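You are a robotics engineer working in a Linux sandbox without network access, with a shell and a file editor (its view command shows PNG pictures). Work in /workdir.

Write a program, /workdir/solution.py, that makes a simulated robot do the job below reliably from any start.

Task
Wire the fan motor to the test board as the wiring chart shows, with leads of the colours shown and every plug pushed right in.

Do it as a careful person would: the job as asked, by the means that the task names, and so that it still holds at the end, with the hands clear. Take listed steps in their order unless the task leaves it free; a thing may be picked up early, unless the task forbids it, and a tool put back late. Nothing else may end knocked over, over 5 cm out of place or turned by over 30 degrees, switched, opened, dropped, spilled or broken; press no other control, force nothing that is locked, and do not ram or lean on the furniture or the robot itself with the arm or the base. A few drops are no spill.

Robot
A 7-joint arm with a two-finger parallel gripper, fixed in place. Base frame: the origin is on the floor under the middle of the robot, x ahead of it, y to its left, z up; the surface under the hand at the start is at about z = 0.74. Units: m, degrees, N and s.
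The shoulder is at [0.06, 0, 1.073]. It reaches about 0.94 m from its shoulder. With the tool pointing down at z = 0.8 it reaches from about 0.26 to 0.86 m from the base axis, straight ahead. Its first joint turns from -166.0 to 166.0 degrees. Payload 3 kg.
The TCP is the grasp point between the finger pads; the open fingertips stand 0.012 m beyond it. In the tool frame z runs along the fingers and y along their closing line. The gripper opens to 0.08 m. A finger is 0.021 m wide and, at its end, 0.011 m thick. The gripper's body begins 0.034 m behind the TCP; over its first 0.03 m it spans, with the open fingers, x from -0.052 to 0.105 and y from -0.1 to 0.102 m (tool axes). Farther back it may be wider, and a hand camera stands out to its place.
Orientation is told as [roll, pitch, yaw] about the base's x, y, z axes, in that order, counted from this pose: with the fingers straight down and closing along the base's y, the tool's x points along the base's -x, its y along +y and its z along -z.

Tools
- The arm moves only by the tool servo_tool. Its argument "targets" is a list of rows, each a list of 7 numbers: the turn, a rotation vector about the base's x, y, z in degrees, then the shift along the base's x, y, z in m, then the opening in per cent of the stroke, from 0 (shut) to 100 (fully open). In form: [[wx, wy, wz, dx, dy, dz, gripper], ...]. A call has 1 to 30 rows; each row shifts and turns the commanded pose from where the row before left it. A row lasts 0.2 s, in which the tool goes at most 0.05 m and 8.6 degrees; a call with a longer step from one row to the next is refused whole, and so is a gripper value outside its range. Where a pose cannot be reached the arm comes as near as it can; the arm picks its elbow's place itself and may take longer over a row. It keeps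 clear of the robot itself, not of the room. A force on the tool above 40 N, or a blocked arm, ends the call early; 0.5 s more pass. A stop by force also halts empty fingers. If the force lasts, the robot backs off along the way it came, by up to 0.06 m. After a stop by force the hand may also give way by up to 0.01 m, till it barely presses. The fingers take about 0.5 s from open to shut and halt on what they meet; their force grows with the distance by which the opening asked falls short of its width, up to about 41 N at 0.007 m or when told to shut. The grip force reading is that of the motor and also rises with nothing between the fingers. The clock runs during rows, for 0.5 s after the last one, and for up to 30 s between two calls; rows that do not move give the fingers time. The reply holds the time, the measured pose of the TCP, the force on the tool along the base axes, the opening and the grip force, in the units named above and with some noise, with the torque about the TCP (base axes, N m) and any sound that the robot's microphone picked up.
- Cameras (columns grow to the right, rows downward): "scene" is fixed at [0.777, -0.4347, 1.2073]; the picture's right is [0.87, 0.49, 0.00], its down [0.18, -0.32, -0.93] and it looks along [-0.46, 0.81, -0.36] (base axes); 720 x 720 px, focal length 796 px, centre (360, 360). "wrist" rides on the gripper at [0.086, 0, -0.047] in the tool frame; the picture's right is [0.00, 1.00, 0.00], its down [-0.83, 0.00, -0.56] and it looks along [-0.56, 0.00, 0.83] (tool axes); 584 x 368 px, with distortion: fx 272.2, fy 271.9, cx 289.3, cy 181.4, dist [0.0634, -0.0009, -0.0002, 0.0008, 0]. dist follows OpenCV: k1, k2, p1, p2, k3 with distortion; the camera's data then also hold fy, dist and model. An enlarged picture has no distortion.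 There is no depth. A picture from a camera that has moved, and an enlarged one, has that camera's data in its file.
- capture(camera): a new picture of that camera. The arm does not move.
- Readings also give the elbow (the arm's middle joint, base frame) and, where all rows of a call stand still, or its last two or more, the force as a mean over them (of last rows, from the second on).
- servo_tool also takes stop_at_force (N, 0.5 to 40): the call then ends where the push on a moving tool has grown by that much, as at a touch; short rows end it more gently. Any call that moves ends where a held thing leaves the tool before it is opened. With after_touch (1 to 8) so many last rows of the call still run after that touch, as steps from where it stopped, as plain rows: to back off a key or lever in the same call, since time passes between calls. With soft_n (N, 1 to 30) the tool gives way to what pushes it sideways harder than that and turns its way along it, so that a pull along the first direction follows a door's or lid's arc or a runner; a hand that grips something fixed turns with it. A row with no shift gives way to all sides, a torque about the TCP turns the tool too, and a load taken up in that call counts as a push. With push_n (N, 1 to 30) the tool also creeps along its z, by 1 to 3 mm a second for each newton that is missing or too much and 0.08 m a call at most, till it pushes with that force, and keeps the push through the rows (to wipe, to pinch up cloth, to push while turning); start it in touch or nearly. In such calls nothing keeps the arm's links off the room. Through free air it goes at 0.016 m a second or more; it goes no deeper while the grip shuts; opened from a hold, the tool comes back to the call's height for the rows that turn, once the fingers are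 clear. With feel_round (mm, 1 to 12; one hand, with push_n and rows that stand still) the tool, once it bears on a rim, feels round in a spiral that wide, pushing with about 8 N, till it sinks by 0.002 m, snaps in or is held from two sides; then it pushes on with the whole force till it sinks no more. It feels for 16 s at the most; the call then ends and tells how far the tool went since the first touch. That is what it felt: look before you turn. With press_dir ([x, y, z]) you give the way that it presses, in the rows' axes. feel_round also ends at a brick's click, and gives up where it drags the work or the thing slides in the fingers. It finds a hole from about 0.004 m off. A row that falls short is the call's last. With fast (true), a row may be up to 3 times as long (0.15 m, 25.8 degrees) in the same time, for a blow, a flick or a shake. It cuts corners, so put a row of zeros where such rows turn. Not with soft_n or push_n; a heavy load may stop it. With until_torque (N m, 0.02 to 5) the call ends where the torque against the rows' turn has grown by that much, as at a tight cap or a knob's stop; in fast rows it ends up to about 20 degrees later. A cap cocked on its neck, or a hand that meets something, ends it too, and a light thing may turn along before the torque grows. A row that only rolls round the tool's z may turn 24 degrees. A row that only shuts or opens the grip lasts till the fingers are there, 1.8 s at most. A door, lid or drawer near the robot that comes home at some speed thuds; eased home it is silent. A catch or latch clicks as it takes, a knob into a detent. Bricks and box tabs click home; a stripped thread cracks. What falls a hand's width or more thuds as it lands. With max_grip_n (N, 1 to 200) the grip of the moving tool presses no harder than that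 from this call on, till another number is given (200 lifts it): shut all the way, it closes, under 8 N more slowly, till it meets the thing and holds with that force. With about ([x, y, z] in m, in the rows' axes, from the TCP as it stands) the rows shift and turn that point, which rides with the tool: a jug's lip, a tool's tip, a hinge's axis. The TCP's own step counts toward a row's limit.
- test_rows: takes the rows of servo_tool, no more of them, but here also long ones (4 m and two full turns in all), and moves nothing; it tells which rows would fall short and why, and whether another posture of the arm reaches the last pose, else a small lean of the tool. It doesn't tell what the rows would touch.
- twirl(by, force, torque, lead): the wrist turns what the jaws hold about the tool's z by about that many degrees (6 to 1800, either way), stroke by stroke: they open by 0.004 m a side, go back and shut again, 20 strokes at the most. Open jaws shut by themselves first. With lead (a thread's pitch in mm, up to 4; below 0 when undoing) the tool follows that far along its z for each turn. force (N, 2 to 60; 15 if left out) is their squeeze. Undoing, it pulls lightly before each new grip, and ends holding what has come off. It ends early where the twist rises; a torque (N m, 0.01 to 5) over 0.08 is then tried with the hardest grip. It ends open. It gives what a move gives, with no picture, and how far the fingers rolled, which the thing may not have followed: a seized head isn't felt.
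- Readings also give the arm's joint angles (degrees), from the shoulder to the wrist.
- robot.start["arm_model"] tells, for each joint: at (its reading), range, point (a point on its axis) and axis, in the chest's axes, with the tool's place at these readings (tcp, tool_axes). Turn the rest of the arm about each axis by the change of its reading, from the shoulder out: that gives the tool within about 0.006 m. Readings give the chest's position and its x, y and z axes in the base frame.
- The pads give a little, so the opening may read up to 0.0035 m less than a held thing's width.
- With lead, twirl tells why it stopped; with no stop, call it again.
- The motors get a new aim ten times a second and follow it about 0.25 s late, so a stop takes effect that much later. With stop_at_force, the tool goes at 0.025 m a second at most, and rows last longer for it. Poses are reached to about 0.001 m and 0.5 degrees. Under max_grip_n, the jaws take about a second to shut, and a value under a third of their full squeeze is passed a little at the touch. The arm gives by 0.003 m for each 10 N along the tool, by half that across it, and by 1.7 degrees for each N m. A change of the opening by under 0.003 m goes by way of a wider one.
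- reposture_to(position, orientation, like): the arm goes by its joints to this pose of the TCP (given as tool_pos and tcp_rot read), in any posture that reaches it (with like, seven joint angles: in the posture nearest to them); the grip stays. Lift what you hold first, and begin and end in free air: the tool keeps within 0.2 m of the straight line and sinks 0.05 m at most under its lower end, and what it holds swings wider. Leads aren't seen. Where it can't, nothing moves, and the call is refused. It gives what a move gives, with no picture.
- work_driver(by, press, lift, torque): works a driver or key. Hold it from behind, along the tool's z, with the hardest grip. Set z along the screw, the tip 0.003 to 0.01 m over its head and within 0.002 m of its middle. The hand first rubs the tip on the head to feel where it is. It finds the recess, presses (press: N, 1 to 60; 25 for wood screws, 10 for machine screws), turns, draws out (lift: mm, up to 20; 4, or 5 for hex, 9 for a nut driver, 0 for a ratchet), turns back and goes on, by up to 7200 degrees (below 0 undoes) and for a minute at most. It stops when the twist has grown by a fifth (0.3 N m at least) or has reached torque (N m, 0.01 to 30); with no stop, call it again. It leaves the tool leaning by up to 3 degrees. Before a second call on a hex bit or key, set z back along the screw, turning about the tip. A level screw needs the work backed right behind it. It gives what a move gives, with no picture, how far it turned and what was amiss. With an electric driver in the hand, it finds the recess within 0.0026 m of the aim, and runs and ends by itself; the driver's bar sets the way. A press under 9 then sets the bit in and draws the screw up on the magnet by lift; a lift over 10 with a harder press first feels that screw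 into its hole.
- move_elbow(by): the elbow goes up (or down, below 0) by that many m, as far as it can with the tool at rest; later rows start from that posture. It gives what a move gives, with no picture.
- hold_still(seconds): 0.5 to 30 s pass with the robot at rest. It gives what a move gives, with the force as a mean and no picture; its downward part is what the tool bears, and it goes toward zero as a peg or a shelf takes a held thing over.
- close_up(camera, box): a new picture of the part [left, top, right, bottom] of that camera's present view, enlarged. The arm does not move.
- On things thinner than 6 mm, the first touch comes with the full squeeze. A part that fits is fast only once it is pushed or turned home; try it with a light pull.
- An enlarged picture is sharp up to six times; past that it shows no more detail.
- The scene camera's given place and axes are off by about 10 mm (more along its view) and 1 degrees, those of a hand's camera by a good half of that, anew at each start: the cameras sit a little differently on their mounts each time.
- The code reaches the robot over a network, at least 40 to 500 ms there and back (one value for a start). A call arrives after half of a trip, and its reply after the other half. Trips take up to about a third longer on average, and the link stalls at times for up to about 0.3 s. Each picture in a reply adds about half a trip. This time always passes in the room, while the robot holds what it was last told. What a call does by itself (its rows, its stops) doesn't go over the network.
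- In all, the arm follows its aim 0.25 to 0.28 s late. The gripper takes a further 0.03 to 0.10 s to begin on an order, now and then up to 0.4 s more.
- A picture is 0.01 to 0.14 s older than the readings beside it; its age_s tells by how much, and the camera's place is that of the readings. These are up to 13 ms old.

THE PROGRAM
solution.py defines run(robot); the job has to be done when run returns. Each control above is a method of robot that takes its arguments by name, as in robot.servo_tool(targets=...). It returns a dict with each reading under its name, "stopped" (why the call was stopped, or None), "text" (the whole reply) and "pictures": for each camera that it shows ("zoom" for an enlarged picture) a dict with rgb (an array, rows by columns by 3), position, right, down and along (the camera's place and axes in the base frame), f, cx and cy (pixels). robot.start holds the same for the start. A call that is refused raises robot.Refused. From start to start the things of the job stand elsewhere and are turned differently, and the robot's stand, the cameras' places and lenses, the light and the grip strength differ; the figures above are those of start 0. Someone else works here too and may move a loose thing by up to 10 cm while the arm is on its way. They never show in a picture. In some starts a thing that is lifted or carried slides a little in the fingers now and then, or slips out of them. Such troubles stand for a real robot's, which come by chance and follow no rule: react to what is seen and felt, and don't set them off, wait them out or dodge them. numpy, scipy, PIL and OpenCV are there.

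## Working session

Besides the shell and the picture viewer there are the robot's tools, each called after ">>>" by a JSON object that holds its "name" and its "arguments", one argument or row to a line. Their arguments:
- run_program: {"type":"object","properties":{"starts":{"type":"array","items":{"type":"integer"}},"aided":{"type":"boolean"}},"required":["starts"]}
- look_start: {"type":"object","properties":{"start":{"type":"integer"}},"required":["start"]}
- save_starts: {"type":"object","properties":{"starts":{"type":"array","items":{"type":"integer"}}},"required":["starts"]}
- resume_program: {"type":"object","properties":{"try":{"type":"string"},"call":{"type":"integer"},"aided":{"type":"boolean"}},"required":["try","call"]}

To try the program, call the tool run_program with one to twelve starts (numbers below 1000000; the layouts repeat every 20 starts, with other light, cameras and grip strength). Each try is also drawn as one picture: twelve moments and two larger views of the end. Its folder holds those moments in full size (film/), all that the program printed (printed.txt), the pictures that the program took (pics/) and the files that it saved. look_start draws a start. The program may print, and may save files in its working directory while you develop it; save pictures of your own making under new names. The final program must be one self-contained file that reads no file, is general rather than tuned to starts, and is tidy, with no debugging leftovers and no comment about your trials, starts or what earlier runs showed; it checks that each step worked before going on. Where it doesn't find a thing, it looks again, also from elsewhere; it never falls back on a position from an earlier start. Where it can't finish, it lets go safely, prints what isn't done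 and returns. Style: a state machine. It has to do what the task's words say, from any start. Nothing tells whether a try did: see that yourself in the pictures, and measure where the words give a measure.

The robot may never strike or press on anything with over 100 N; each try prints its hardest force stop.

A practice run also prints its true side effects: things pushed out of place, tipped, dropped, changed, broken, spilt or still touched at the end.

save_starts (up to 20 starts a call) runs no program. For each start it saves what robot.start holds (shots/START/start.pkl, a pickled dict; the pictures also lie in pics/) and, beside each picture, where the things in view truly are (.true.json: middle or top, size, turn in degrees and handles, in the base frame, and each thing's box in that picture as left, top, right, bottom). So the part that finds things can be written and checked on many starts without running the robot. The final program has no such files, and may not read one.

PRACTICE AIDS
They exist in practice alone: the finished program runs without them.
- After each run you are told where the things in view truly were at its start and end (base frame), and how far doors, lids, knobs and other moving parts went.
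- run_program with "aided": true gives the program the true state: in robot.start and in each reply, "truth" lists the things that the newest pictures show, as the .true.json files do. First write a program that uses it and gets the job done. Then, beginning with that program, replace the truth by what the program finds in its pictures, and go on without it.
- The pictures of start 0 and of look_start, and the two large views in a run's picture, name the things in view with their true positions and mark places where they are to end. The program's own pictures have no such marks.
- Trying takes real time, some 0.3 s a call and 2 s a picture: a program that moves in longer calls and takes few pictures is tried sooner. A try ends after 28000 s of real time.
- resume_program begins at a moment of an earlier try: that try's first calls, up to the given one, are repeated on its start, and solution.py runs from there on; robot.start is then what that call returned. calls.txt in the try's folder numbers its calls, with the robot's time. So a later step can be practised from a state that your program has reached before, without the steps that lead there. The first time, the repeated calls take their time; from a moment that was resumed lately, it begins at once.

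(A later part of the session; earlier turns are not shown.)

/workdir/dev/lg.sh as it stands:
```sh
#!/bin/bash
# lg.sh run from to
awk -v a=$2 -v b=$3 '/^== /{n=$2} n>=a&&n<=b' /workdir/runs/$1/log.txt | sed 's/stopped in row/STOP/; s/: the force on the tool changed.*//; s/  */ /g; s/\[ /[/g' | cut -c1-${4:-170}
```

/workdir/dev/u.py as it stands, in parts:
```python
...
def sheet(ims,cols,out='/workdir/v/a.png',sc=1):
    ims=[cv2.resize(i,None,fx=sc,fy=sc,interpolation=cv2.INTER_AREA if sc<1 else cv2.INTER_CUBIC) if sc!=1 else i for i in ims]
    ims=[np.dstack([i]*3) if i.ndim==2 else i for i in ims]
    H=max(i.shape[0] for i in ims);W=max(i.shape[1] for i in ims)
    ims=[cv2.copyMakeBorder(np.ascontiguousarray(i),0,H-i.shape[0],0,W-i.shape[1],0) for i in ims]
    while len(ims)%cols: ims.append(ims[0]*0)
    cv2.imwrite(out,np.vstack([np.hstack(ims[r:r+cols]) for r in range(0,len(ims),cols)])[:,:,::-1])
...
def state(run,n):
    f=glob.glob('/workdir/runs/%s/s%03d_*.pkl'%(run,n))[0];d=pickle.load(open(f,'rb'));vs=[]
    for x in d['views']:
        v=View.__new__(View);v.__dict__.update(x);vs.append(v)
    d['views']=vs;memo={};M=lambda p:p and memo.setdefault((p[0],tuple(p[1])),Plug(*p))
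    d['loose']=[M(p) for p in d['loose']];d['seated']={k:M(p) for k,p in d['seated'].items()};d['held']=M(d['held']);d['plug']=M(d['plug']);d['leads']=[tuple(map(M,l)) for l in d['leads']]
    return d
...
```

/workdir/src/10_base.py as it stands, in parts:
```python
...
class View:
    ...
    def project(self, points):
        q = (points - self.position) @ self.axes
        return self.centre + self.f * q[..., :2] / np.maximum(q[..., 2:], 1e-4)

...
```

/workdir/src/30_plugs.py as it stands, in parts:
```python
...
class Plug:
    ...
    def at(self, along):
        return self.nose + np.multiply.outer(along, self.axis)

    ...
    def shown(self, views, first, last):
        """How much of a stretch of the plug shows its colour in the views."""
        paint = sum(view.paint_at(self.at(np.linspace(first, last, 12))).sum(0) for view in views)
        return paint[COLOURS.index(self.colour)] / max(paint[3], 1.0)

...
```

```bash
cd /workdir; dev/lg.sh 011_start105 23 25; dev/lg.sh 011_start103 41 43; dev/lg.sh 011_start108 14 16;  dev/lg.sh 011_start108 29 34; python3 dev/sm.py runs/011_start102 runs/011_start104 | cut -c1-190
```

```text
== 23 choose t=162 real=245
 red [-62. -201. 6.] yaw -15 -> 7 cost 0.00 gap 0.024 [0. -6. -15.] [-64.8 -199.9 14. ] entry [-1. 0. 14.] plug in 0.0
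== 24 approach t=162 real=246
 t171 p [-64.5 -203.4 109.9] aim-p [-1.7 3.9 -4.9] [0. -6.1 -14.8] F [-0. 0.5 0.1] op 0.0801 0.0 
== 25 reach t=171 real=253
 t172 p [-66.4 -199.4 77.5] aim-p [0.1 -0.1 0.5] [0. -5.9 -14.4] F [0.1 0.1 -0.2] op 0.0 16.6 
 t175 p [-68.1 -199. 27.2] aim-p [2. -0.6 1.3] [0. -5.9 -14.4] F [0.3 -0.6 0. ] op 0.0 16.4 
 t176 p [-65. -199.1 28.3] aim-p [2.1 -1.3 1. ] [0. -5.9 -14.4] F [0.6 -0.4 0. ] op 0.0 16.3 
 t177 p [-64.1 -199.3 28.7] aim-p [1.3 -1.2 0.6] [0. -5.9 -14.4] F [0. -0. -0.2] op 0.0236 0.0 
 t178 p [-65.1 -199. 20.4] aim-p [1.9 -1.8 -0. ] [0. -5.9 -14.4] F [0.4 0.1 -1. ] op 0.0236 0.0 STOP 3
!! Setback: the fingers did not get down round the lead.
== 41 choose t=282 real=434
 red [-56. -325. 6.] yaw -15 -> 7 cost 0.00 gap 0.024 [0. -6. -15.] [-59.5 -324.2 14. ] entry [-1. 0. 14.] plug in 0.0
== 42 approach t=282 real=434
 t287 p [-61.7 -323.2 109.3] aim-p [0.8 -0.6 -4.3] [-0.3 -6.1 -14.9] F [0.2 0.6 -0.1] op 0.0795 0.0 
== 43 reach t=287 real=439
 t288 p [-61.4 -323. 81.3] aim-p [0.4 -0.8 -3.3] [-0.3 -5.8 -14.9] F [0.1 -0.1 -0.8] op 0.0 20.7 
 t291 p [-59.6 -323.8 25.6] aim-p [-0.9 -0.9 -0.9] [-0.3 -5.8 -15. ] F [0.4 0.6 0.6] op 0.0 20.5 
 t292 p [-59.9 -323.4 25.6] aim-p [-0.6 -1.3 -0.9] [-0.3 -5.8 -15. ] F [-0.2 -0. -0.1] op 0.0242 0.0 
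 t294 p [-60.1 -323.4 20.5] aim-p [-0.3 -1.5 0.1] [-0.2 -5.9 -14.9] F [0.8 0.1 0.1] op 0.0242 0.1 STOP 3
!! Setback: the fingers did not get down round the lead.
== 14 choose t=118 real=193
 red [-84. 18. 6.] yaw -4 -> 2 cost 0.20 gap 0.027 [0. -6. -12.] [-87.5 18.4 14. ] entry [-1. 0. 14.] plug in 0.0
== 15 approach t=118 real=195
 t127 p [-89.3 19.1 104.7] aim-p [0.4 -0.4 0.3] [0.1 -6. -11.6] F [0.1 0.5 -0.4] op 0.0794 0.0 
== 16 reach t=127 real=201
 t128 p [-89.1 18.1 78.4] aim-p [0.2 0.6 -0.4] [0.2 -6.1 -11.7] F [0.4 -0.1 -0.2] op 0.0 11.1 
 t131 p [-88. 19.3 28.8] aim-p [-0.7 0. -1.3] [0.3 -5.9 -11.7] F [0.6 -0.1 2. ] op 0.0 11.9 
 t132 p [-87.8 19.2 27.8] aim-p [-0.9 0.1 -0.3] [0. -5.7 -11.7] F [0.4 -0.4 1.6] op 0.0267 0.1 
 t134 p [-87.6 19.4 26.8] aim-p [-1.1 -0.2 -0. ] [-0.2 -5.8 -11.7] F [0.3 -0.4 -0.3] op 0.0267 0.0 STOP 2
!! Setback: the fingers did not get down round the lead.
== 29 reach t=213 real=324
 t215 p [-80.3 -166.2 78.5] aim-p [-1.7 -2. -0.5] [0. -5.9 8.8] F [-0. -0. -0.1] op 0.0 16.5 
 t218 p [-81.5 -168.1 27.9] aim-p [-2.2 -2. -0.5] [0. -5.9 8.9] F [0.3 0.7 0.3] op 0.0 16.3 
 t219 p [-81.6 -168. 27.7] aim-p [-2.2 -2.1 -0.3] [0. -5.9 8.8] F [-0.1 -0.1 -0.1] op 0.0239 0.0 
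 t220 p [-81. -168.2 13.8] aim-p [-1.7 -1.9 -0.1] [0. -5.9 8.8] F [0.3 -0.1 0.7] op 0.0239 0.0 
== 30 take t=220 real=329
 t222 p [-81.1 -168.1 13.9] aim-p [-1.7 -2. -0.2] [0. -5.9 8.8] F [-0.3 -0.1 -0. ] op 0.0109 22.7 
== 31 carry t=222 real=331
 t225 p [-80.9 -167.8 81.6] aim-p [-1.9 -2.3 -0.7] [0. -5.9 8.8] F [0.1 -0.4 0.1] op 0.0109 22.9 
 t227 p [-46.3 -145.4 81.2] aim-p [-1.6 -2.6 -0.3] [0. -6. 0.2] F [1.1 0.1 -1.1] op 0.0109 22.8 
== 32 insert t=227 real=342
 t229 p [-45.6 -146.6 53. ] aim-p [-2.3 -1.4 -0.1] [0. -6. 0.2] F [0.4 -0.1 -1.1] op 0.0109 23.1 
 t230 p [-39.2 -146. 53.1] aim-p [-1.6 -2. -0.2] [0. -6. 0.2] F [1. -0.3 -0.3] op 0.0109 23.6 
 t232 p [-34. -145.8 52.7] aim-p [-0.2 -2.7 0.1] [0. -6. 0.2] F [-2.3 0.3 1.5] op 0.0109 22.7 STOP 3
!! depth -0.017123095818265727
!! depth -0.0004724561972902391 F
== 33 push_home t=239 real=362
 t240 p [-17.2 -148.7 53.3] aim-p [0. 0. 0.] [-0. -5.2 0.4] F [-0.7 0.6 -0.1] op 0.0109 22.4 
 t242 p [-17. -148.8 52.7] aim-p [-0. 0.1 0.6] [-0.1 -4.9 0.4] F [-1.7 -0.3 0.1] op 0.0109 22.9 STOP 5
!! depth -0.00023217021405561017 snap
== 34 release t=242 real=368
 t243 p [-17. -148.8 52.7] aim-p [0. 0. 0.] [-0.1 -4.9 0.4] F [-1.6 0.5 -0.8] op 0.0109 23.1 
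 t244 p [-16.9 -148.9 52.8] aim-p [-0.1 0.1 -0.1] [-0.1 -4.9 0.4] F [-0.3 -0.1 -0.2] op 0.022 0.2 
 t246 p [-28. -150.1 102.5] aim-p [-1. 1.3 0.2] [-0.1 -4.9 0.4] F [0.4 0. -1.3] op 0.022 0.0 
##### runs/011_start102 == 361 withdraw t=3330 real=5610 62
5  yellow [-164 -439 6] yaw 2 -> 13 cost 0.00 gap 0.024 [0 -6 2] [-167.1 -438.7 14 ] entry [-1 0 14] d-17.0 d-0.8F d-0.8S
14  yellow [-163 -394 6] yaw 27 -> 10 cost 0.03 gap 0.024 [0 -6 27] [-166.1 -395.8 14 ] entry [-1 -1 14] d-5.2 d-1.6S
23  black [-61 -279 6] yaw 11 -> 11 cost 0.00 gap 0.024 [0 -6 11] [-64.5 -279.2 14 ] entry [-1 0 14] d-3.7 d-0.5S
32  black [-71 -240 6] yaw 22 -> 8 cost 0.20 gap 0.027 [0 -6 14] [-74.2 -241.3 14 ] entry [-1 0 14] d-4.1 d-0.8S
41  red [-51 -196 6] yaw -2 -> 7 cost 0.00 gap 0.024 [0 -6 -2] [-54.4 -195.8 14 ] entry [-1 0 14] d-3.5 d0.1S
50  red [-50 -156 6] yaw -2 -> 4 cost 0.00 gap 0.024 [0 -6 -2] [-53.1 -155.8 14 ] entry [-1 0 14] d-15.4 d0.1F d0.1S
59  yellow [-61 -76 6] yaw 8 -> 9 cost 0.00 gap 0.024 [0 -6 8] [-64.7 -76.7 14 ] entry [-1 0 14] d-4.5 d-0.6S
68  yellow [-69 -39 6] yaw 37 -> 14 cost 1.49 gap 0.031 [0 -16 21] [-73.7 -41.7 15.4] entry [-4 -1 14] d-5.5 d-0.7S
77  red [-48 2 6] yaw -10 -> 3 cost 0.17 gap 0.024 [0 -11 -10] [-52.6 2.9 14.8] entry [-3 0 14] d-3.7 d-0.3S
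86  red [-41 42 6] yaw -4 -> 2 cost 1.49 gap 0.031 [0 -16 12] [-46.1 41.4 15.4] entry [-4 -1 14] d-6.7 d-3.8S
95  red [-80 -525 6] yaw 20 -> 12 cost 0.33 gap 0.024 [0 -6 20] [-83.1 -526.5 14 ] entry [-4 -2 14] d-6.5 d-3.8 d-3.0 d-8.0 | did not go home in socket 12. | The plug has come out of socket 
104  black [-14 -412 45] yaw -1 -> 11 cost 2.76 gap 0.024 [0 -7 -1] [-17.8 -412 52.8] entry [-2 9 14] | the lead caught on something.
111  black [-148 -496 22] yaw -1 -> 11 cost 1.28 gap 0.017 [0 -3 -1] [-150.6 -496.2 29.5] entry [5 -6 14] d-15.4 d-1.6F d-0.6S
120  red [-152 -433 6] yaw 68 -> 12 cost 0.97 gap 0.027 [0 -11 60] [-153.4 -436.7 14.8] entry [4 -5 14] d-6.8 d-1.8S
129  red [-68 -474 6] yaw -36 -> 6 cost 3.57 gap 0.016 [0 -6 -12] [-143.1 -427.2 13.4] entry [-1 0 5] draw clear 3.45
135  red [-67 -473 6] yaw -40 -> 6 cost 4.20 gap 0.016 [0 -6 -20] [-127.3 -430.8 13.4] entry [-16 -7 5] draw clear 3.35
141  red [-105 -451 6] yaw -29 -> 6 cost 2.37 gap 0.027 [0 -6 -21] [-108.4 -449.3 14 ] entry [-29 11 14] | not down round the lead.
145  red [-87 -438 6] yaw 0 -> 6 cost 1.97 gap 0.017 [0 -6 0] [-90.5 -437.5 17.2] entry [-25 0 11] d-3.5 d-0.5S
154  red [-106 -324 6] yaw 22 -> 5 cost 3.90 gap 0.012 [0 -6 22] [-145 -339.6 13.4] entry [1 10 11] draw clear 3.15 | not down round the lead.
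158  red [-106 -324 6] yaw 22 -> 5 cost 4.94 gap 0.012 [0 -6 14] [-191.3 -352.5 13.4] entry [-3 -29 6] draw clear 3.45
164  red [-107 -352 6] yaw 16 -> 5 cost 3.71 gap 0.016 [0 -6 16] [-193.5 -373.9 13.4] entry [0 -3 8] draw clear 3.45
170  red [-106 -326 6] yaw 24 -> 5 cost 5.61 gap 0.016 [0 -11 16] [-192.5 -354.6 14.1] entry [-4 -1 6] draw clear 5.050000000000001
176  red [-107 -326 6] yaw 24 -> 5 cost 5.41 gap 0.016 [0 -6 20] [-145.1 -342.5 13.4] entry [4 11 10] draw clear 4.75 | not down round the lead.
180  red [-106 -326 6] yaw 24 -> 5 cost 5.79 gap 0.009 [0 -6 16] [-160.1 -346.4 13.4] entry [9 9 7] draw clear 3.25 | not down round the lead.
184  red [-106 -348 6] yaw 15 -> 5 cost 5.36 gap 0.016 [0 -6 15] [-192.2 -371.4 13.4] entry [-3 -4 8] draw clear 5.050000000000001 | not down round the lead.
188  red [-106 -348 6] yaw 15 -> 5 cost 4.69 gap 0.009 [0 -6 11] [-146.6 -358.8 13.4] entry [-6 23 11] draw clear 3.15
194  red [-106 -326 6] yaw 21 -> 5 cost 6.24 gap 0.009 [0 -6 13] [-160.7 -344.9 13.4] entry [6 11 8] draw clear 4.85 | not down round the lead.
198  red [-107 -326 6] yaw 22 -> 5 cost 7.07 gap 0.016 [0 -6 14] [-176.6 -349.4 13.4] entry [-19 26 5] draw clear 3.35 | not down round the lead.
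202  red [-107 -326 6] yaw 21 -> 5 cost 6.65 gap 0.016 [0 -6 17] [-145.7 -341.4 13.4] entry [-1 9 11] draw clear 6.35 | not down round the lead.
206  red [-103 -346 6] yaw 11 -> 5 cost 5.44 gap 0.031 [0 -16 27] [-113.5 -348.9 18.6] entry [-11 -6 11] plug in 0.7 | is no longer where it was.
209  red [-107 -326 6] yaw 22 -> 5 cost 6.97 gap 0.016 [0 -6 14] [-191.9 -353.8 13.4] entry [-4 -1 6] draw clear 6.65
215  red [-108 -327 8] yaw 22 -> 5 cost 8.38 gap 0.016 [0 -6 22] [-177.6 -350.4 13.4] entry [-17 16 5] draw clear 4.95
221  red [-104 -344 6] yaw 7 -> 5 cost 8.22 gap 0.009 [0 -6 3] [-145.7 -348.5 13.4] entry [6 -12 8] draw clear 6.35
227  red [-106 -332 6] yaw 9 -> 5 cost 5.53 gap 0.009 [0 -11 9] [-196.6 -344.5 14.1] entry [-3 15 6] draw clear 3.45
233  red [-104 -348 6] yaw 6 -> 5 cost 5.42 gap 0.009 [0 -6 14] [-161.5 -355.7 13.4] entry [18 36 8] draw clear 3.25
239  red [-107 -332 8] yaw 13 -> 5 cost 3.95 gap 0.024 [0 -11 13] [-110.8 -332.9 17.9] entry [-26 9 12] | not down round the lead.
243  red [-182 -352 6] yaw -103 -> 5 cost 3.43 gap 0.016 [0 -6 49] [-158.5 -302.6 17.8] entry [-1 -1 14] draw clear 3.25
249  red [-178 -350 6] yaw 102 -> 5 cost 3.36 gap 0.016 [0 -6 -50] [-165.3 -387.7 13.4] entry [-1 1 14] draw clear 3.15
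255  red [-178 -350 6] yaw 102 -> 5 cost 3.36 gap 0.016 [0 -6 -50] [-165.3 -387.7 13.4] entry [-1 1 14] draw clear 3.15 | NOPLUG.
257  red [-178 -350 6] yaw 90 -> 5 cost 3.53 gap 0.016 [0 -6 -38] [-160.3 -399.8 17.8] entry [0 7 14] draw clear 3.25
263  red [-107 -333 6] yaw 12 -> 5 cost 9.30 gap 0.034 [0 -16 -12] [-118 -333.6 18.6] entry [28 -27 11] plug in 2.3 | not down round the lead.
267  red [-103 -343 6] yaw 14 -> 5 cost 4.21 gap 0.019 [0 -11 22] [-191.2 -363.9 14.1] entry [3 4 8] draw clear 3.45 | not down round the lead.
271  red [-179 -352 6] yaw 90 -> 5 cost 3.86 gap 0.016 [0 -6 -37] [-137.4 -419.3 27.5] entry [-6 5 14] draw clear 3.45
277  red [-177 -352 6] yaw 88 -> 5 cost 3.78 gap 0.017 [0 -6 88] [-177.6 -360.2 17.2] entry [0 -4 11] plug in 0.7 | closed on no plug.
282  red [-103 -343 6] yaw 14 -> 5 cost 5.24 gap 0.024 [0 -6 14] [-106.4 -344 17.2] entry [11 -13 11] plug in 1.6 | not down round the lead.
286  red [-103 -343 6] yaw 14 -> 5 cost 5.50 gap 0.016 [0 -6 14] [-159.2 -356 13.4] entry [-4 -13 10] draw clear 4.85 | not down round the lead.
290  red [-177 -351 6] yaw 88 -> 5 cost 5.12 gap 0.017 [0 -6 88] [-177.4 -360 17.2] entry [0 -1 11] plug in 2.3 | closed on no plug.
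295  red [-103 -343 6] yaw 14 -> 5 cost 5.56 gap 0.019 [0 -11 22] [-191.5 -364.4 14.1] entry [2 1 6] draw clear 5.050000000000001
301  red [-181 -362 6] yaw 107 -> 5 cost 4.19 gap 0.016 [0 -6 -41] [-132.5 -428.9 28.6] entry [-3 3 14] draw clear 3.45
307  red [-105 -330 6] yaw 17 -> 5 cost 7.70 gap 0.009 [0 -11 13] [-177 -351.4 14.1] entry [-19 -4 7] draw clear 6.550000000000001 | not down round the lead.
311  red [-107 -330 12] yaw 15 -> 5 cost 3.69 gap 0.031 [0 -14 31] [-111.1 -332.1 20.7] entry [-16 -10 14] plug in 1.6 | closed on no plug.
316  red [-104 -323 6] yaw 18 -> 5 cost 9.14 gap 0.009 [0 -11 14] [-176.1 -345.4 14.1] entry [-11 0 6] draw clear 8.15
322  red [-103 -341 6] yaw 17 -> 5 cost 5.10 gap 0.012 [0 -11 21] [-174.8 -362.6 14.1] entry [-9 -4 5] draw clear 3.35
328  red [-103 -339 6] yaw 16 -> 5 cost 6.65 gap 0.016 [0 -6 16] [-188.2 -365.3 13.4] entry [-1 0 5] draw clear 6.65
334  red [-151 -345 6] yaw 74 -> 5 cost 3.59 gap 0.016 [0 -6 -54] [-149.1 -398 13.4] entry [-2 3 12] draw clear 3.25
340  red [-196 -219 6] yaw -44 -> 5 cost 0.47 gap 0.024 [0 -6 -44] [-198.5 -216.5 17.2] entry [-1 1 11] d-2.2 d1.2S | The plug has come out of socket 12.
349  red [-196 -219 6] yaw -44 -> 5 cost 0.47 gap 0.024 [0 -6 -44] [-198.5 -216.5 17.2] entry [-1 1 11] | NOPLUG.
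355  red [-139 -105 16] yaw -18 -> 12 cost 2.86 gap 0.017 [0 -10 -18] [-147.3 -102.5 24.1] entry [-5 11 14] plug in 0.7 | closed on no plug.
360  red [-139 -105 16] yaw -18 -> 12 cost 2.86 gap 0.017 [0 -10 -18] [-147.3 -102.5 24.1] entry [-5 11 14] plug in 0.7 | NOPLUG.
END 12 2r0.9(-0.5) 3r0.9(-0.5) 4r0.9(-0.5) 5r0.9(-0.7) 6r0.9(-1.4) 7r0.9(-0.6) 8b0.3(-2.2) 9y0.9(-0.1) 10y0.8(-0.6) 11b0.3(-1.6) 13y0.9(-0.0) 14y0.7(0.5) | Not done: the red lead from socket
##### runs/011_start104 == 245 withdraw t=2725 real=4669 47
5  yellow [-101 -444 6] yaw 8 -> 13 cost 0.00 gap 0.024 [0 -6 8] [-104.2 -445 14 ] entry [-1 0 14] d-16.1 d-0.7F d-0.8S
14  yellow [-107 -405 6] yaw 9 -> 10 cost 0.00 gap 0.024 [0 -6 9] [-110.1 -405.2 14 ] entry [-1 0 14] d-5.2 d-0.6S
23  black [-107 -271 6] yaw 8 -> 11 cost 0.00 gap 0.024 [0 -6 8] [-110.5 -271.5 14 ] entry [-1 0 14] d-4.6 d-0.5S
32  black [-112 -230 6] yaw 36 -> 8 cost 0.05 gap 0.024 [0 -6 36] [-114.3 -232.3 14 ] entry [-1 -1 14] d-14.1 d-0.4F d-0.4S
41  red [-76 -512 6] yaw 18 -> 12 cost 0.12 gap 0.024 [0 -6 18] [-79.5 -513.3 14 ] entry [-1 0 14] d-15.6 d-0.2F d-0.1S
50  red [-62 -551 6] yaw 3 -> 6 cost 0.00 gap 0.024 [0 -6 3] [-65.8 -551.2 14 ] entry [-1 0 14] d-3.1 d0.6S
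59  red [-64 -162 6] yaw -14 -> 5 cost 0.17 gap 0.024 [0 -6 -14] [-67.5 -160.9 14 ] entry [-1 0 14] d-4.0 d-0.4S
68  red [-59 -120 6] yaw -25 -> 1 cost 0.45 gap 0.027 [0 -6 -17] [-62.2 -118.3 14 ] entry [-1 0 14] | not down round the lead.
72  red [-58 -119 6] yaw -23 -> 1 cost 1.84 gap 0.024 [0 -11 -23] [-61.6 -117.3 14.8] entry [-3 1 14] plug in 1.6 | not down round the lead.
76  red [-57 -119 6] yaw -22 -> 1 cost 3.45 gap 0.012 [0 -6 -18] [-95.8 -103 13.4] entry [-1 0 10] draw clear 3.15 | not down round the lead.
80  red [-56 -118 6] yaw -23 -> 1 cost 3.62 gap 0.027 [0 -6 -15] [-59.4 -117.2 14 ] entry [-1 0 14] plug in 3.2 | not down round the lead.
84  red [-56 -118 6] yaw -22 -> 1 cost 4.76 gap 0.016 [0 -6 -22] [-94.7 -102.7 13.4] entry [-1 0 11] draw clear 4.75 | not down round the lead.
88  red [-54 -118 6] yaw -22 -> 1 cost 5.25 gap 0.027 [0 -6 -14] [-57.4 -116.7 14 ] entry [-1 0 14] plug in 4.800000000000001 | not down round the lead.
92  red [-54 -118 6] yaw -22 -> 1 cost 6.55 gap 0.019 [0 -6 -6] [-93.1 -103.8 13.4] entry [-1 0 11] draw clear 6.35
98  red [-99 -106 6] yaw -7 -> 1 cost 0.70 gap 0.024 [0 -6 -7] [-107.4 -104.9 14 ] entry [-1 0 14] plug in 0.7 | not down round the lead.
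102  red [-99 -106 6] yaw -7 -> 1 cost 2.30 gap 0.024 [0 -6 -7] [-107.6 -105 14 ] entry [-1 0 14] plug in 2.3 d-3.8 d-0.2S
111  yellow [-118 -72 6] yaw -12 -> 9 cost 0.00 gap 0.024 [0 -6 -12] [-121.1 -70.8 14 ] entry [-1 0 14] d-4.9 d-0.8S
120  yellow [-133 -143 6] yaw 60 -> 14 cost 2.44 gap 0.017 [0 -6 60] [-134.5 -145.9 14 ] entry [1 8 14] | the lead caught on something.
127  yellow [-106 -266 6] yaw -1 -> 14 cost 3.17 gap 0.016 [0 -6 -21] [-147 -262.9 13.4] entry [-1 1 14] draw clear 3.15
133  yellow [-112 -258 6] yaw 15 -> 14 cost 2.24 gap 0.024 [0 -6 15] [-115.3 -258.6 14 ] entry [-27 -7 14] d-16.1 d-2.3F d-1.1S
142  red [-125 -331 6] yaw -1 -> 7 cost 0.34 gap 0.024 [0 -11 -1] [-129.6 -331.4 14.8] entry [-9 0 14] d-6.6 d-2.3S
151  red [-125 -372 6] yaw 0 -> 4 cost 0.78 gap 0.024 [0 -6 0] [-128.6 -372.5 14 ] entry [-10 -12 14] d-5.0 d-0.9S
160  red [-108 -59 6] yaw 107 -> 2 cost 4.73 gap 0.020 [0 -11 -81] [-108.2 -57.7 14.8] entry [0 3 14] turn round 2.5 | not down round the lead.
164  red [-108 -60 6] yaw 107 -> 2 cost 6.26 gap 0.023 [0 -11 -81] [-108.3 -58.1 14.8] entry [0 3 14] turn round 4.1 | The plug has come out of socket 11.
170  black [-12 -412 46] yaw -1 -> 11 cost 5.04 gap 0.023 [0 -16 -41] [-76.3 -386.1 41.3] entry [-7 2 14] draw clear 3.35
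176  black [-13 -411 44] yaw 0 -> 11 cost 5.61 gap 0.026 [0 -11 -44] [-82.8 -371.5 38.3] entry [-4 0 14] draw clear 3.45 | is no longer where it was.
179  black [-14 -412 44] yaw -1 -> 11 cost 3.72 gap 0.017 [0 -8 -1] [-17.9 -411.5 52.8] entry [-2 0 14] | the lead caught on something. | The plug has come out of socket 12.
186  red [-297 -343 6] yaw -162 -> 12 cost 2.86 gap 0.024 [0 -6 18] [-298.5 -343.8 17.2] entry [-1 0 11] turn round 2.5
192  red [-137 -363 10] yaw -94 -> 12 cost 2.51 gap 0.027 [0 4 -86] [-137.1 -361.1 18.3] entry [0 -7 14] d-18.3 d-8.2F d-5.2 d-4.8 d-6.3S
201  red [-183 -103 6] yaw 126 -> 3 cost 2.78 gap 0.024 [0 -6 -54] [-183.5 -102.8 14 ] entry [-1 1 14] turn round 2.5
207  red [-132 -47 6] yaw 106 -> 2 cost 2.85 gap 0.031 [0 -6 90] [-131.7 -49.9 14 ] entry [0 -1 14] d-8.8 d-3.5S
216  red [-132 -47 6] yaw 106 -> 2 cost 2.85 gap 0.031 [0 -6 90] [-131.7 -49.9 14 ] entry [0 -1 14] | NOPLUG.
END 12 1r0.9(0.1) 2r0.9(-0.7) 4r0.9(-0.3) 5r0.8(-0.5) 6r0.8(-0.4) 7r0.8(-0.5) 8b0.3(-1.4) 9y0.9(-0.5) 10y0.9(0.0) 12r0.9(-0.3) 13y0.9(-0.3) 14y0.8(-0.0) | Not done: the red lead from socket 
```

```bash
cd /workdir; grep -n "force on the tool\|blocked" runs/011_start10[24]/log.txt | grep -v "changed" | cut -c1-220 | head; grep -n -i "40 N\|above" runs/011_start102/calls.txt | head -5; dev/lg.sh 011_start102 99 110 150
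```

```text
runs/011_start102/log.txt:285:   t557 p [-47.1  41.7  14.7] aim-p [0. 0. 0.] [  0.2 -16.   11.7] F [0.1 0.2 1.5] op 0.031 0.1  stopped in row 3: the force on the tool passed its limit at 40 N (the 
runs/011_start102/log.txt:1006:   t2844 p [-110.6 -333.7   26.3] aim-p [0. 0. 0.] [ -0.2 -14.2  31.4] F [-1.3 -0.6  5.5] op 0.0016 45.2  stopped in row 2: the force on the tool passed its limit at 40 N (the 
== 99 carry t=623 real=1065
 t627 p [-81.7 -527.5 78.8] aim-p [-1.8 0.2 2.4] [0. -5.8 19.9] F [-0.4 0.1 -0.5] op 0.0106 45.1 
 t631 p [-45.2 -447.3 79.9] aim-p [-2.1 -1.5 1.3] [0.1 -5.6 0.4] F [-0.6 -0.2 -0.2] op 0.0106 44.7 
== 100 insert t=631 real=1105
 t633 p [-46.8 -447.3 51.6] aim-p [-0.5 -1.5 1.6] [0.1 -5.6 -0.1] F [0.3 -0.4 -0.4] op 0.0106 45.1 
 t634 p [-39.9 -448.2 51.1] aim-p [-0.4 -0.7 2.1] [0.1 -5.6 -0.1] F [0.1 0.3 -0.9] op 0.0106 44.9 
 t636 p [-22.8 -448.1 52.7] aim-p [-0.2 -1.2 1.8] [0.1 -5.6 -0.3] F [-0.5 -0.4 1. ] op 0.0106 45.1 STOP 6
!! depth -0.006549948069670046
== 101 push_home t=636 real=1129
 t637 p [-22.9 -448. 52.6] aim-p [0.1 -0.1 0.1] [0.1 -5.8 -0.4] F [0.1 -2.9 1.1] op 0.0106 45.3 
 t639 p [-20. -448. 52.5] aim-p [0. -0.1 0.2] [0.2 -5.4 -0.5] F [-6.4 -2.3 4.1] op 0.0106 45.0 STOP 7
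!! depth -0.0037504610378655723 
 t640 p [-20. -448. 52.4] aim-p [0. 0. 0.1] [0.2 -5.5 -0.5] F [-8. -2.8 6.1] op 0.0106 44.6 
 t654 p [-18.9 -447.5 53.8] aim-p [0. 0. 0.] [0.4 -2.6 -1.5] F [-0.5 -0.6 -0. ] op 0.0106 45.4 
 t656 p [-18.8 -447.6 53.9] aim-p [-0. 0.1 -0.1] [0.4 -2.5 -1.5] F [-4.5 -0.1 3.3] op 0.0106 44.9 STOP 4
!! depth -0.0029907575787696435 
 t657 p [-18.8 -447.6 53.8] aim-p [0. 0. 0.1] [0.4 -2.5 -1.5] F [-3. 0.2 2.3] op 0.0106 44.6 
 t659 p [-19. -448.1 54.1] aim-p [0.2 0.5 -0.2] [0.4 -2.5 -1.6] F [-0.5 -1.5 0.7] op 0.0195 0.1 
 t660 p [-24.4 -447.8 54.1] aim-p [-0.4 0.2 -0.2] [0.4 -2.5 -1.5] F [0.1 -0.4 0.3] op 0.0196 0.1 
 t661 p [-24.5 -447.8 54.1] aim-p [-0.3 0.1 -0.2] [0.4 -2.5 -1.3] F [0.2 -0.1 0. ] op 0.0107 41.6 
 t662 p [-24.5 -447.9 54.1] aim-p [-0. 0.1 0. ] [0.5 -2.5 -1.1] F [2.6 1.2 0.3] op 0.0107 41.2 
 t664 p [-23.7 -447.6 53.6] aim-p [0. -0.2 0.5] [0.5 -1.8 -1.1] F [-3. 1.5 1.7] op 0.0107 40.6 STOP 5
!! depth -0.007979511104693283 
!! Setback: the plug did not go home in socket 12.
== 102 put_down t=664 real=1232
 t666 p [-46.8 -447.5 53.3] aim-p [-0.2 -0.1 0.3] [0.5 -1.8 -1.3] F [0.4 -0.4 -0.2] op 0.0107 41.1 
 t668 p [-47.2 -447.9 70.2] aim-p [0.2 0.4 0.1] [0.5 -1.8 -1.3] F [-0.4 1. -1.1] op 0.0107 40.8 
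 t671 p [-109.6 -432.4 70.3] aim-p [-0.4 -0.1 -0.3] [0.1 -1.7 -0.3] F [-0.6 -0. -0.1] op 0.0107 41.0 
 t674 p [-109. -432.4 15.4] aim-p [-1. -0.1 -0. ] [0.1 -1.7 -0.3] F [0. 0. 0.5] op 0.0107 40.9 STOP 6
 t675 p [-109.1 -432.5 15.5] aim-p [-0.9 -0. -0.1] [0.1 -1.7 -0.3] F [-0.3 0.2 0.1] op 0.0236 0.1 
== 103 survey t=675 real=1263
!! The plug has come out of socket 11.
 r0.88(-99,-430,6;8) r0.84(-105,-324,6;22) r0.82(-80,-475,6;-8) r0.80(-107,-351,6;15) b0.37(-14,-412,44;0)
== 104 choose t=710 real=1325
 black [-14. -412. 45.] yaw -1 -> 11 cost 2.76 gap 0.024 [-0. -7. -1.] [-17.8 -412. 52.8] entry [-2. 9. 14.] plug in 0.0
== 105 approach t=710 real=1328
 t724 p [-20.7 -403.1 107.4] aim-p [1.4 0.2 -0.6] [-0.2 -6.7 -1.1] F [0.4 0.6 -0.1] op 0.0797 0.1 
== 106 reach t=724 real=1338
 t726 p [-19.8 -403.5 81.7] aim-p [0.4 0.6 0.1] [-0.1 -6.9 -1.1] F [0.3 -0. -0.7] op 0.0 34.9 
 t727 p [-19. -403.4 66.8] aim-p [0. 1. 0.1] [-0.1 -6.8 -1.1] F [0.2 0.2 0.8] op 0.0 35.1 
 t728 p [-17.5 -411.1 66.4] aim-p [-0.3 0.1 0.6] [-0.1 -6.8 -1. ] F [-0.1 0.5 0.4] op 0.0 34.7 
 t729 p [-17.5 -411.2 66.7] aim-p [-0.3 0.2 0.3] [-0.1 -6.8 -1.1] F [-0.2 0.2 0.2] op 0.0241 0.0 
 t730 p [-17.5 -411.6 53.2] aim-p [-0.6 -0.1 -0.1] [-0.1 -6.8 -1.1] F [-0.8 0.7 -0.8] op 0.0241 0.0 
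== 107 take t=730 real=1350
 t731 p [-17.6 -410.9 53.1] aim-p [-0.5 -0.8 -0. ] [-0.1 -6.8 -0.9] F [0.2 1.5 0.4] op 0.0105 44.7 
== 108 carry t=731 real=1354
 t732 p [-17.5 -411. 53.3] aim-p [-0.5 -0.7 0. ] [-0.1 -6.4 -0.8] F [-0.6 1. 0.3] op 0.0105 45.6 STOP 1
!! Setback: the lead caught on something.
== 109 put_down t=732 real=1358
 t734 p [-46.2 -410.4 53.7] aim-p [-0.8 -0.6 -0.4] [-0.1 -6.5 -0.8] F [0.3 0.4 -0.1] op 0.0105 45.3 pop 
 t742 p [-47.2 -409.7 68.9] aim-p [0.2 -1.3 0.7] [-0.1 -6.5 -0.8] F [-0.1 0.7 0. ] op 0.0105 44.8 
 t748 p [-159.3 -500.6 70.2] aim-p [-0.7 0.3 -0.2] [-0. -6.5 -0.3] F [-0.5 -0.4 -0.2] op 0.0105 45.0 
 t751 p [-158.9 -500.3 16.2] aim-p [-1.1 -0.1 -1. ] [-0. -6.5 -0.3] F [-0.8 -0.8 2. ] op 0.0105 45.6 
 t752 p [-158.9 -500.2 15.8] aim-p [-1.1 -0.1 -0.6] [0.1 -6.5 -0.3] F [-0. 0.1 2.4] op 0.0238 0.1 
== 110 survey t=752 real=1443
 r0.85(-105,-324,6;22) r0.81(-152,-433,6;68) r0.76(-81,-475,6;-10) r0.75(-107,-351,6;16) b0.56(-147,-496,21;-1)
```

```bash
cd /workdir; sed -n '270,292p' runs/011_start102/log.txt | sed 's/  */ /g' | cut -c1-170; ls runs/011_start102 | grep -v pkl; grep -c . runs/011_start102/calls.txt; grep -i "limit" runs/011_start10[24]/calls.txt | head; sed -n 300,303p runs/011_start102/calls.txt | cut -c1-300; cat runs/011_start10[24]/log.txt | grep -o "stopped in row.*" | sed 's/[0-9.]\+/N/g' | sort | uniq -c
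```

```text
== 84 release t=523 real=894
 t524 p [-17. -73.1 52.7] aim-p [0. 0. 0.2] [ 0.1 -11.2 -0.4] F [-1.4 -0.7 4.3] op 0.011 44.9 
 t526 p [-17.1 -73.1 52.7] aim-p [0.1 0.1 0.2] [ 0.1 -11.1 -0.4] F [-0.2 -0.1 -0.1] op 0.0218 0.1 
 t527 p [-29.2 -72.6 102. ] aim-p [ 0.2 -0.4 0.9] [ 0.1 -11.1 -0.4] F [-0.4 0.3 -0.2] op 0.0218 0.0 
== 85 survey t=527 real=898
 r0.88(-40,41,6;-4) r0.87(-105,-324,6;22) r0.84(-80,-525,6;19) r0.72(-107,-351,6;15) r0.71(-93,-487,6;19)
== 86 choose t=542 real=919
 red [-41. 42. 6.] yaw -4 -> 2 cost 1.49 gap 0.031 [ 0. -16. 12.] [-46.1 41.4 15.4] entry [-4. -1. 14.] plug in 0.0
== 87 approach t=542 real=920
 t549 p [-50.2 44.3 104.3] aim-p [ 0.2 -3.8 0.7] [ 0.2 -16.2 11.7] F [0.3 0.4 0.1] op 0.0796 0.1 
== 88 reach t=549 real=926
 t550 p [-49.6 43.3 76.6] aim-p [-0.4 -2.8 1.4] [ 0.2 -16.1 11.7] F [ 0.4 0.2 -0. ] op 0.0 30.8 
 t553 p [-49.5 39.2 30.5] aim-p [-0.9 -1.4 0.4] [ 0.4 -15.9 11.6] F [ 0.4 -0.7 -0.1] op 0.0 31.0 
 t554 p [-45.9 41.2 28.5] aim-p [-1.1 -1.2 1.4] [ 0.2 -16. 11.7] F [ 0.7 0.3 -0.5] op 0.0 31.3 
 t555 p [-45.9 41.2 28.6] aim-p [-1.1 -1.2 1.3] [ 0.2 -16.1 11.7] F [-0.1 0.2 0. ] op 0.031 0.1 
 t557 p [-47.1 41.7 14.7] aim-p [0. 0. 0.] [ 0.2 -16. 11.7] F [0.1 0.2 1.5] op 0.031 0.1 stopped in row 3: the force on the tool passed its limit at 40 N (the 
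== 89 take t=557 real=933
 t558 p [-47.4 41.6 14.8] aim-p [ 0.2 0.1 -0.1] [ 0.2 -16. 11.7] F [ 0.2 -0.4 0.6] op 0.011 44.8 
== 90 carry t=558 real=935
 t561 p [-46.7 41.5 81.5] aim-p [-0.4 0.1 0.3] [ 0.2 -16. 11.7] F [-0.2 -0.2 -0.2] op 0.011 44.8 
 t565 p [-49.8 -38.1 80.1] aim-p [-0.5 1.1 1.7] [ -0.2 -15.8 0.2] F [-0.8 1.5 -0.1] op 0.011 44.7 
== 91 insert t=565 real=951
 t567 p [-50.4 -37. 53.7] aim-p [0.1 0. 0.1] [ -0.2 -15.8 0.3] F [ 0.1 -0.2 -0.1] op 0.011 44.9 
calls.txt
film
film.png
log.txt
pics
printed.txt
solution.py
1955
300 473.5 s servo_tool
301 475.7 s servo_tool
302 476.9 s servo_tool
303 478.0 s servo_tool
      3 stopped in row N: the force on the tool changed by as much as was ask
    122 stopped in row N: the force on the tool changed by as much as was aske
      2 stopped in row N: the force on the tool passed its limit at N N (the 
```

```bash
cd /workdir; cat > dev/ih.py <<'E'
from u import *
def inhand(items,cols=4):
  ims=[]
  for r,n in items:
    d=state(r,n);v=d['views'][0];im=v.rgb.copy();h=d['held'];P,A=v.hand
    for al in (0,-.026):
        ring=np.array([h.at(al)+.006*(c*np.array([0,1,0])+s*np.cross(h.axis,[0,1,0])) for c,s,_ in map(heading,range(0,360,15))])
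        cv2.polylines(im,[np.round(v.project(P+ring@A.T)).astype(np.int32)],True,(0,255,255),1)
    for al in (.018,-.038):cv2.circle(im,tuple(np.round(v.project(P+A@h.at(al))).astype(int)),3,(0,255,0),-1)
    cv2.circle(im,tuple(np.round(v.project(d['sockets'][d['socket']][0])).astype(int)),3,(255,0,255),-1)
    im=im[:,120:464].copy();cv2.putText(im,'%s/%d'%(r[9:],n),(2,16),0,.6,(255,0,255),2);ims.append(im)
  sheet(ims,cols)
E
dev/r <<'E'
from ih import *
inhand([('011_start102',100),('011_start109',73),('011_start104',197),('011_start106',77),('011_start103',86),('011_start106',19),('011_start102',91),('011_start104',212)])
E
```

```text
(no output)
```

View /workdir/v/a.png

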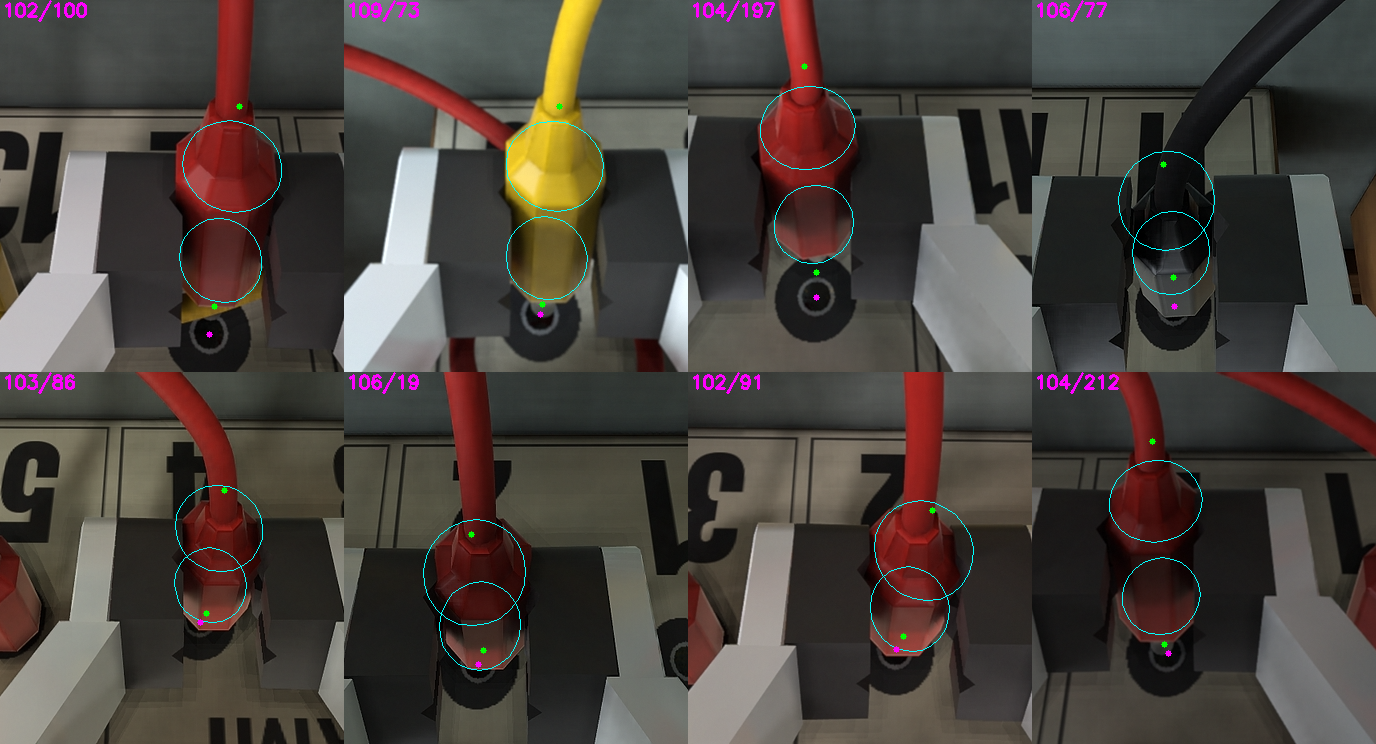

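```bash
cd /workdir; f(){ dev/lg.sh $1 $2 $3 150 | sed 's/aim-p \[[^]]*\] \[[^]]*\]//' | grep -v '^==.*approach' | cut -c1-110; }; f 011_start106 144 146; f 011_start106 150 152; f 011_start107 95 97; f 011_start102 131 133; f 011_start104 70 70;  f 011_start104 78 78; f 011_start104 100 100; f 011_start106 43 43; f 011_start109 106 106; f 011_start107 91 91
```

```text
== 144 reach t=1014 real=1883
 t1016 p [-118.9 -184.2 76.8]  F [0.4 -0.2 -0.4] op 0.0001 19.3 
 t1019 p [-120.3 -183.8 18.2]  F [0.2 -0.8 -0.2] op 0.0001 19.8 
 t1022 p [-103.6 -212.6 18.7]  F [-0.4 1.5 0.6] op 0.0001 19.9 
 t1022 p [-103.2 -212.4 18.8]  F [-0.5 2.2 0.6] op 0.016 0.0 
 t1024 p [-103.2 -212.6 16.7]  F [-0.1 1.3 1.7] op 0.0154 0.0 STOP 2
== 145 take t=1024 real=1910
 t1025 p [-103.2 -213.6 17.2]  F [0.1 0.1 1.7] op 0.0001 28.6 
== 146 draw_clear t=1025 real=1915
 t1028 p [-151.3 -214.1 20. ]  F [2.8 -0.9 0.9] op 0.0001 28.5 
 t1029 p [-152.2 -214.1 20. ]  F [2.4 -1. 0.3] op 0.0156 0.0 
== 150 reach t=1071 real=2002
 t1073 p [-120.3 -194.3 76.1]  F [-0. 0.1 -0.2] op 0.0 28.6 
 t1076 p [-122.2 -196.3 21.1]  F [0.6 0.1 0.2] op 0.0 28.6 
 t1077 p [-110.1 -204.1 19.1]  F [-0.1 0.7 0.3] op 0.0 28.9 
 t1078 p [-110.2 -204.7 19.6]  F [-0.3 0.8 0.2] op 0.016 0.2 
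 t1080 p [-109. -205.2 16.5]  F [-0.3 0.8 2. ] op 0.0159 0.1 STOP 2
== 151 take t=1080 real=2022
 t1081 p [-109.2 -205.3 16.8]  F [-0.2 -0.2 1.3] op 0.0001 28.8 
== 152 draw_clear t=1081 real=2026
 t1084 p [-157.5 -205.7 20.4]  F [3.1 -1.7 0.6] op 0.0001 28.6 
 t1086 p [-156.2 -206.5 21.3]  F [2. -0.7 0.5] op 0.0156 0.0 
== 95 reach t=642 real=1149
 t643 p [-142. -469. 79.]  F [0.1 -0.2 -1. ] op 0.0 22.6 
 t646 p [-143.2 -472.3 16.1]  F [-0.9 -0.1 2.3] op 0.0 22.6 STOP 13
 t648 p [-143.2 -472.7 16.3]  F [-0.3 -0.9 2.3] op 0.0158 0.0 
 t648 p [-143.4 -470.3 16.3]  F [0.1 -1.3 2.9] op 0.0157 0.0 
 t650 p [-143.4 -470.5 16.3]  F [-0.8 -0.4 2.5] op 0.0158 0.1 STOP 1
== 96 take t=650 real=1162
 t650 p [-142.8 -469.7 16.7]  F [-0.4 -0.1 1.3] op 0.0157 0.0 
 t652 p [-142.8 -469.7 16.8]  F [0.2 0. 0.2] op 0.0 22.6 
== 97 draw_clear t=652 real=1168
 t654 p [-191.9 -470.2 21.5]  F [-0.4 -0.2 0.1] op 0.0 22.6 
 t656 p [-192.4 -470. 21.3]  F [-0. -0.3 0.1] op 0.0162 0.1 
== 131 reach t=919 real=1761
 t920 p [-142.4 -429.6 75.8]  F [0.4 -0.1 -0.7] op 0.0 30.2 
 t923 p [-142.3 -425.7 18.6]  F [0.2 -0.2 0.3] op 0.0 30.5 
 t924 p [-142.3 -425.7 18.7]  F [-0.1 -0.3 -0.1] op 0.0161 0.0 
 t925 p [-143. -426.6 18.4]  F [-0.4 1.3 0.1] op 0.0161 0.2 
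 t926 p [-143. -426.8 16.4]  F [-1.3 0.3 0.3] op 0.0161 0.0 STOP 2
== 132 take t=926 real=1772
 t928 p [-143. -426.8 16.6]  F [0.1 -0.2 0.6] op 0.0 34.6 
== 133 draw_clear t=928 real=1775
 t931 p [-193.1 -427.1 21. ]  F [0.7 -1.1 0.4] op 0.0 35.3 
 t932 p [-193.2 -427.4 21.2]  F [0. -0.3 0.2] op 0.0159 0.1 
== 70 reach t=472 real=815
 t474 p [-60.9 -116.2 77.6]  F [0.3 0.1 -0.6] op 0.0003 23.5 
 t477 p [-65. -118.5 27.2]  F [-0.3 -0.4 -0.1] op 0.0003 23.5 
 t478 p [-64.9 -118.3 27.4]  F [0.2 0.2 -0. ] op 0.0269 0.1 
 t479 p [-63.7 -117.9 27.3]  F [-0.4 0.4 -0.1] op 0.027 0.0 
 t480 p [-62.8 -118.6 27.4]  F [-0.5 -0.1 -0.5] op 0.027 0.0 
 t482 p [-62.6 -118.1 20.3]  F [-0.5 0.8 -0.5] op 0.027 0.0 STOP 3
!! Setback: the fingers did not get down round the lead.
== 78 reach t=539 real=905
 t541 p [-97. -103.9 76.4]  F [0.4 -0. -0.1] op 0.0002 23.7 
 t544 p [-98.3 -102. 21.9]  F [-0.3 -0.8 -0.7] op 0.0002 24.2 
 t546 p [-98.4 -102. 21.9]  F [0.1 0.3 0.1] op 0.0121 0.1 
 t547 p [-95.9 -102.1 22.1]  F [-0.5 -0.4 0. ] op 0.0121 0.0 
 t548 p [-96.1 -102.4 20.6]  F [0.6 -1.2 0.3] op 0.0121 0.2 STOP 2
!! Setback: the fingers did not get down round the lead.
== 100 reach t=710 real=1164
 t712 p [-108.9 -104.8 76.5]  F [0.2 -0.1 -0.6] op 0.0 17.1 
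 t714 p [-110.4 -104.9 29.9]  F [-0.3 0.4 0.2] op 0.0 16.8 
 t715 p [-110.5 -105.1 29.9]  F [0.1 -0.1 0.2] op 0.0238 0.0 
 t716 p [-107.7 -105.1 29.8]  F [0.7 0.8 -0.5] op 0.0238 0.0 
 t718 p [-107.5 -104.5 20.4]  F [-0.8 0.2 0.7] op 0.0238 0.0 STOP 4
!! Setback: the fingers did not get down round the lead.
== 43 reach t=292 real=499
 t294 p [-118. -319.8 78.6]  F [0.2 -0.3 -0.5] op 0.0 28.9 
 t297 p [-117.3 -320.6 26.8]  F [0.1 -0.2 -0.4] op 0.0 29.0 
 t298 p [-117.5 -320.7 26.7]  F [-0. -0.3 0.1] op 0.0243 0.0 
 t299 p [-116.3 -320.5 20.1]  F [-0.3 1.1 1.6] op 0.0243 0.1 STOP 2
!! Setback: the fingers did not get down round the lead.
== 106 reach t=1025 real=1684
 t1027 p [-61.2 -59.9 76.8]  F [0.1 -0. -0.3] op 0.0 18.2 
 t1030 p [-58.8 -57.7 33.7]  F [-1.6 0. 2.1] op 0.0 17.9 STOP 10
 t1031 p [-57.5 -52.5 28.9]  F [0.7 -2.1 3.3] op 0.0 17.7 
 t1032 p [-58.6 -49.9 28.4]  F [-0.3 2.4 2.2] op 0.0258 0.0 
 t1034 p [-58. -50.5 28.4]  F [-1.9 6.3 0.5] op 0.0257 0.1 
 t1035 p [-57.9 -51.5 28.2]  F [-1.1 6.4 2.2] op 0.0257 0.1 
 t1037 p [-58.2 -53.6 23.5]  F [-1.9 1.1 -0.5] op 0.0268 0.0 STOP 3
!! Setback: the fingers did not get down round the lead.
== 91 reach t=612 real=1098
 t613 p [-61.3 -468.3 79.6]  F [0.3 0.2 -0.4] op 0.0 22.8 
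 t616 p [-55.8 -469.8 33.4]  F [0.2 -0.1 4.1] op 0.0 22.4 STOP 11
!! Setback: the fingers did not get down between the cables.
```

```bash
cd /workdir; cat > dev/hv.py <<'E'
from u import *
def hover(items,cols=3,sc=.85):
  ims=[]
  for r,n in items:
    d=state('011_start%s'%r if isinstance(r,int) else r,n);v=d['views'][0];im=v.rgb.copy()
    for q in v.project(d['plug'].at(np.array([0,-.026]))): cv2.circle(im,tuple(np.round(q).astype(int)),2,(0,255,0),-1)
    cv2.putText(im,'%s/%d %.2f'%(r,n,d['plug'].shown([v],-.026,0)),(2,360),0,.6,(255,0,255),2);ims.append(im)
  sheet(ims,cols,sc=sc)
E
dev/r <<'E'
from hv import *
hover([(104,69),(106,143),(107,94),(103,55),(103,109),(103,112),(107,78),(107,122),(109,118)])
E
```

```text
(no output)
```

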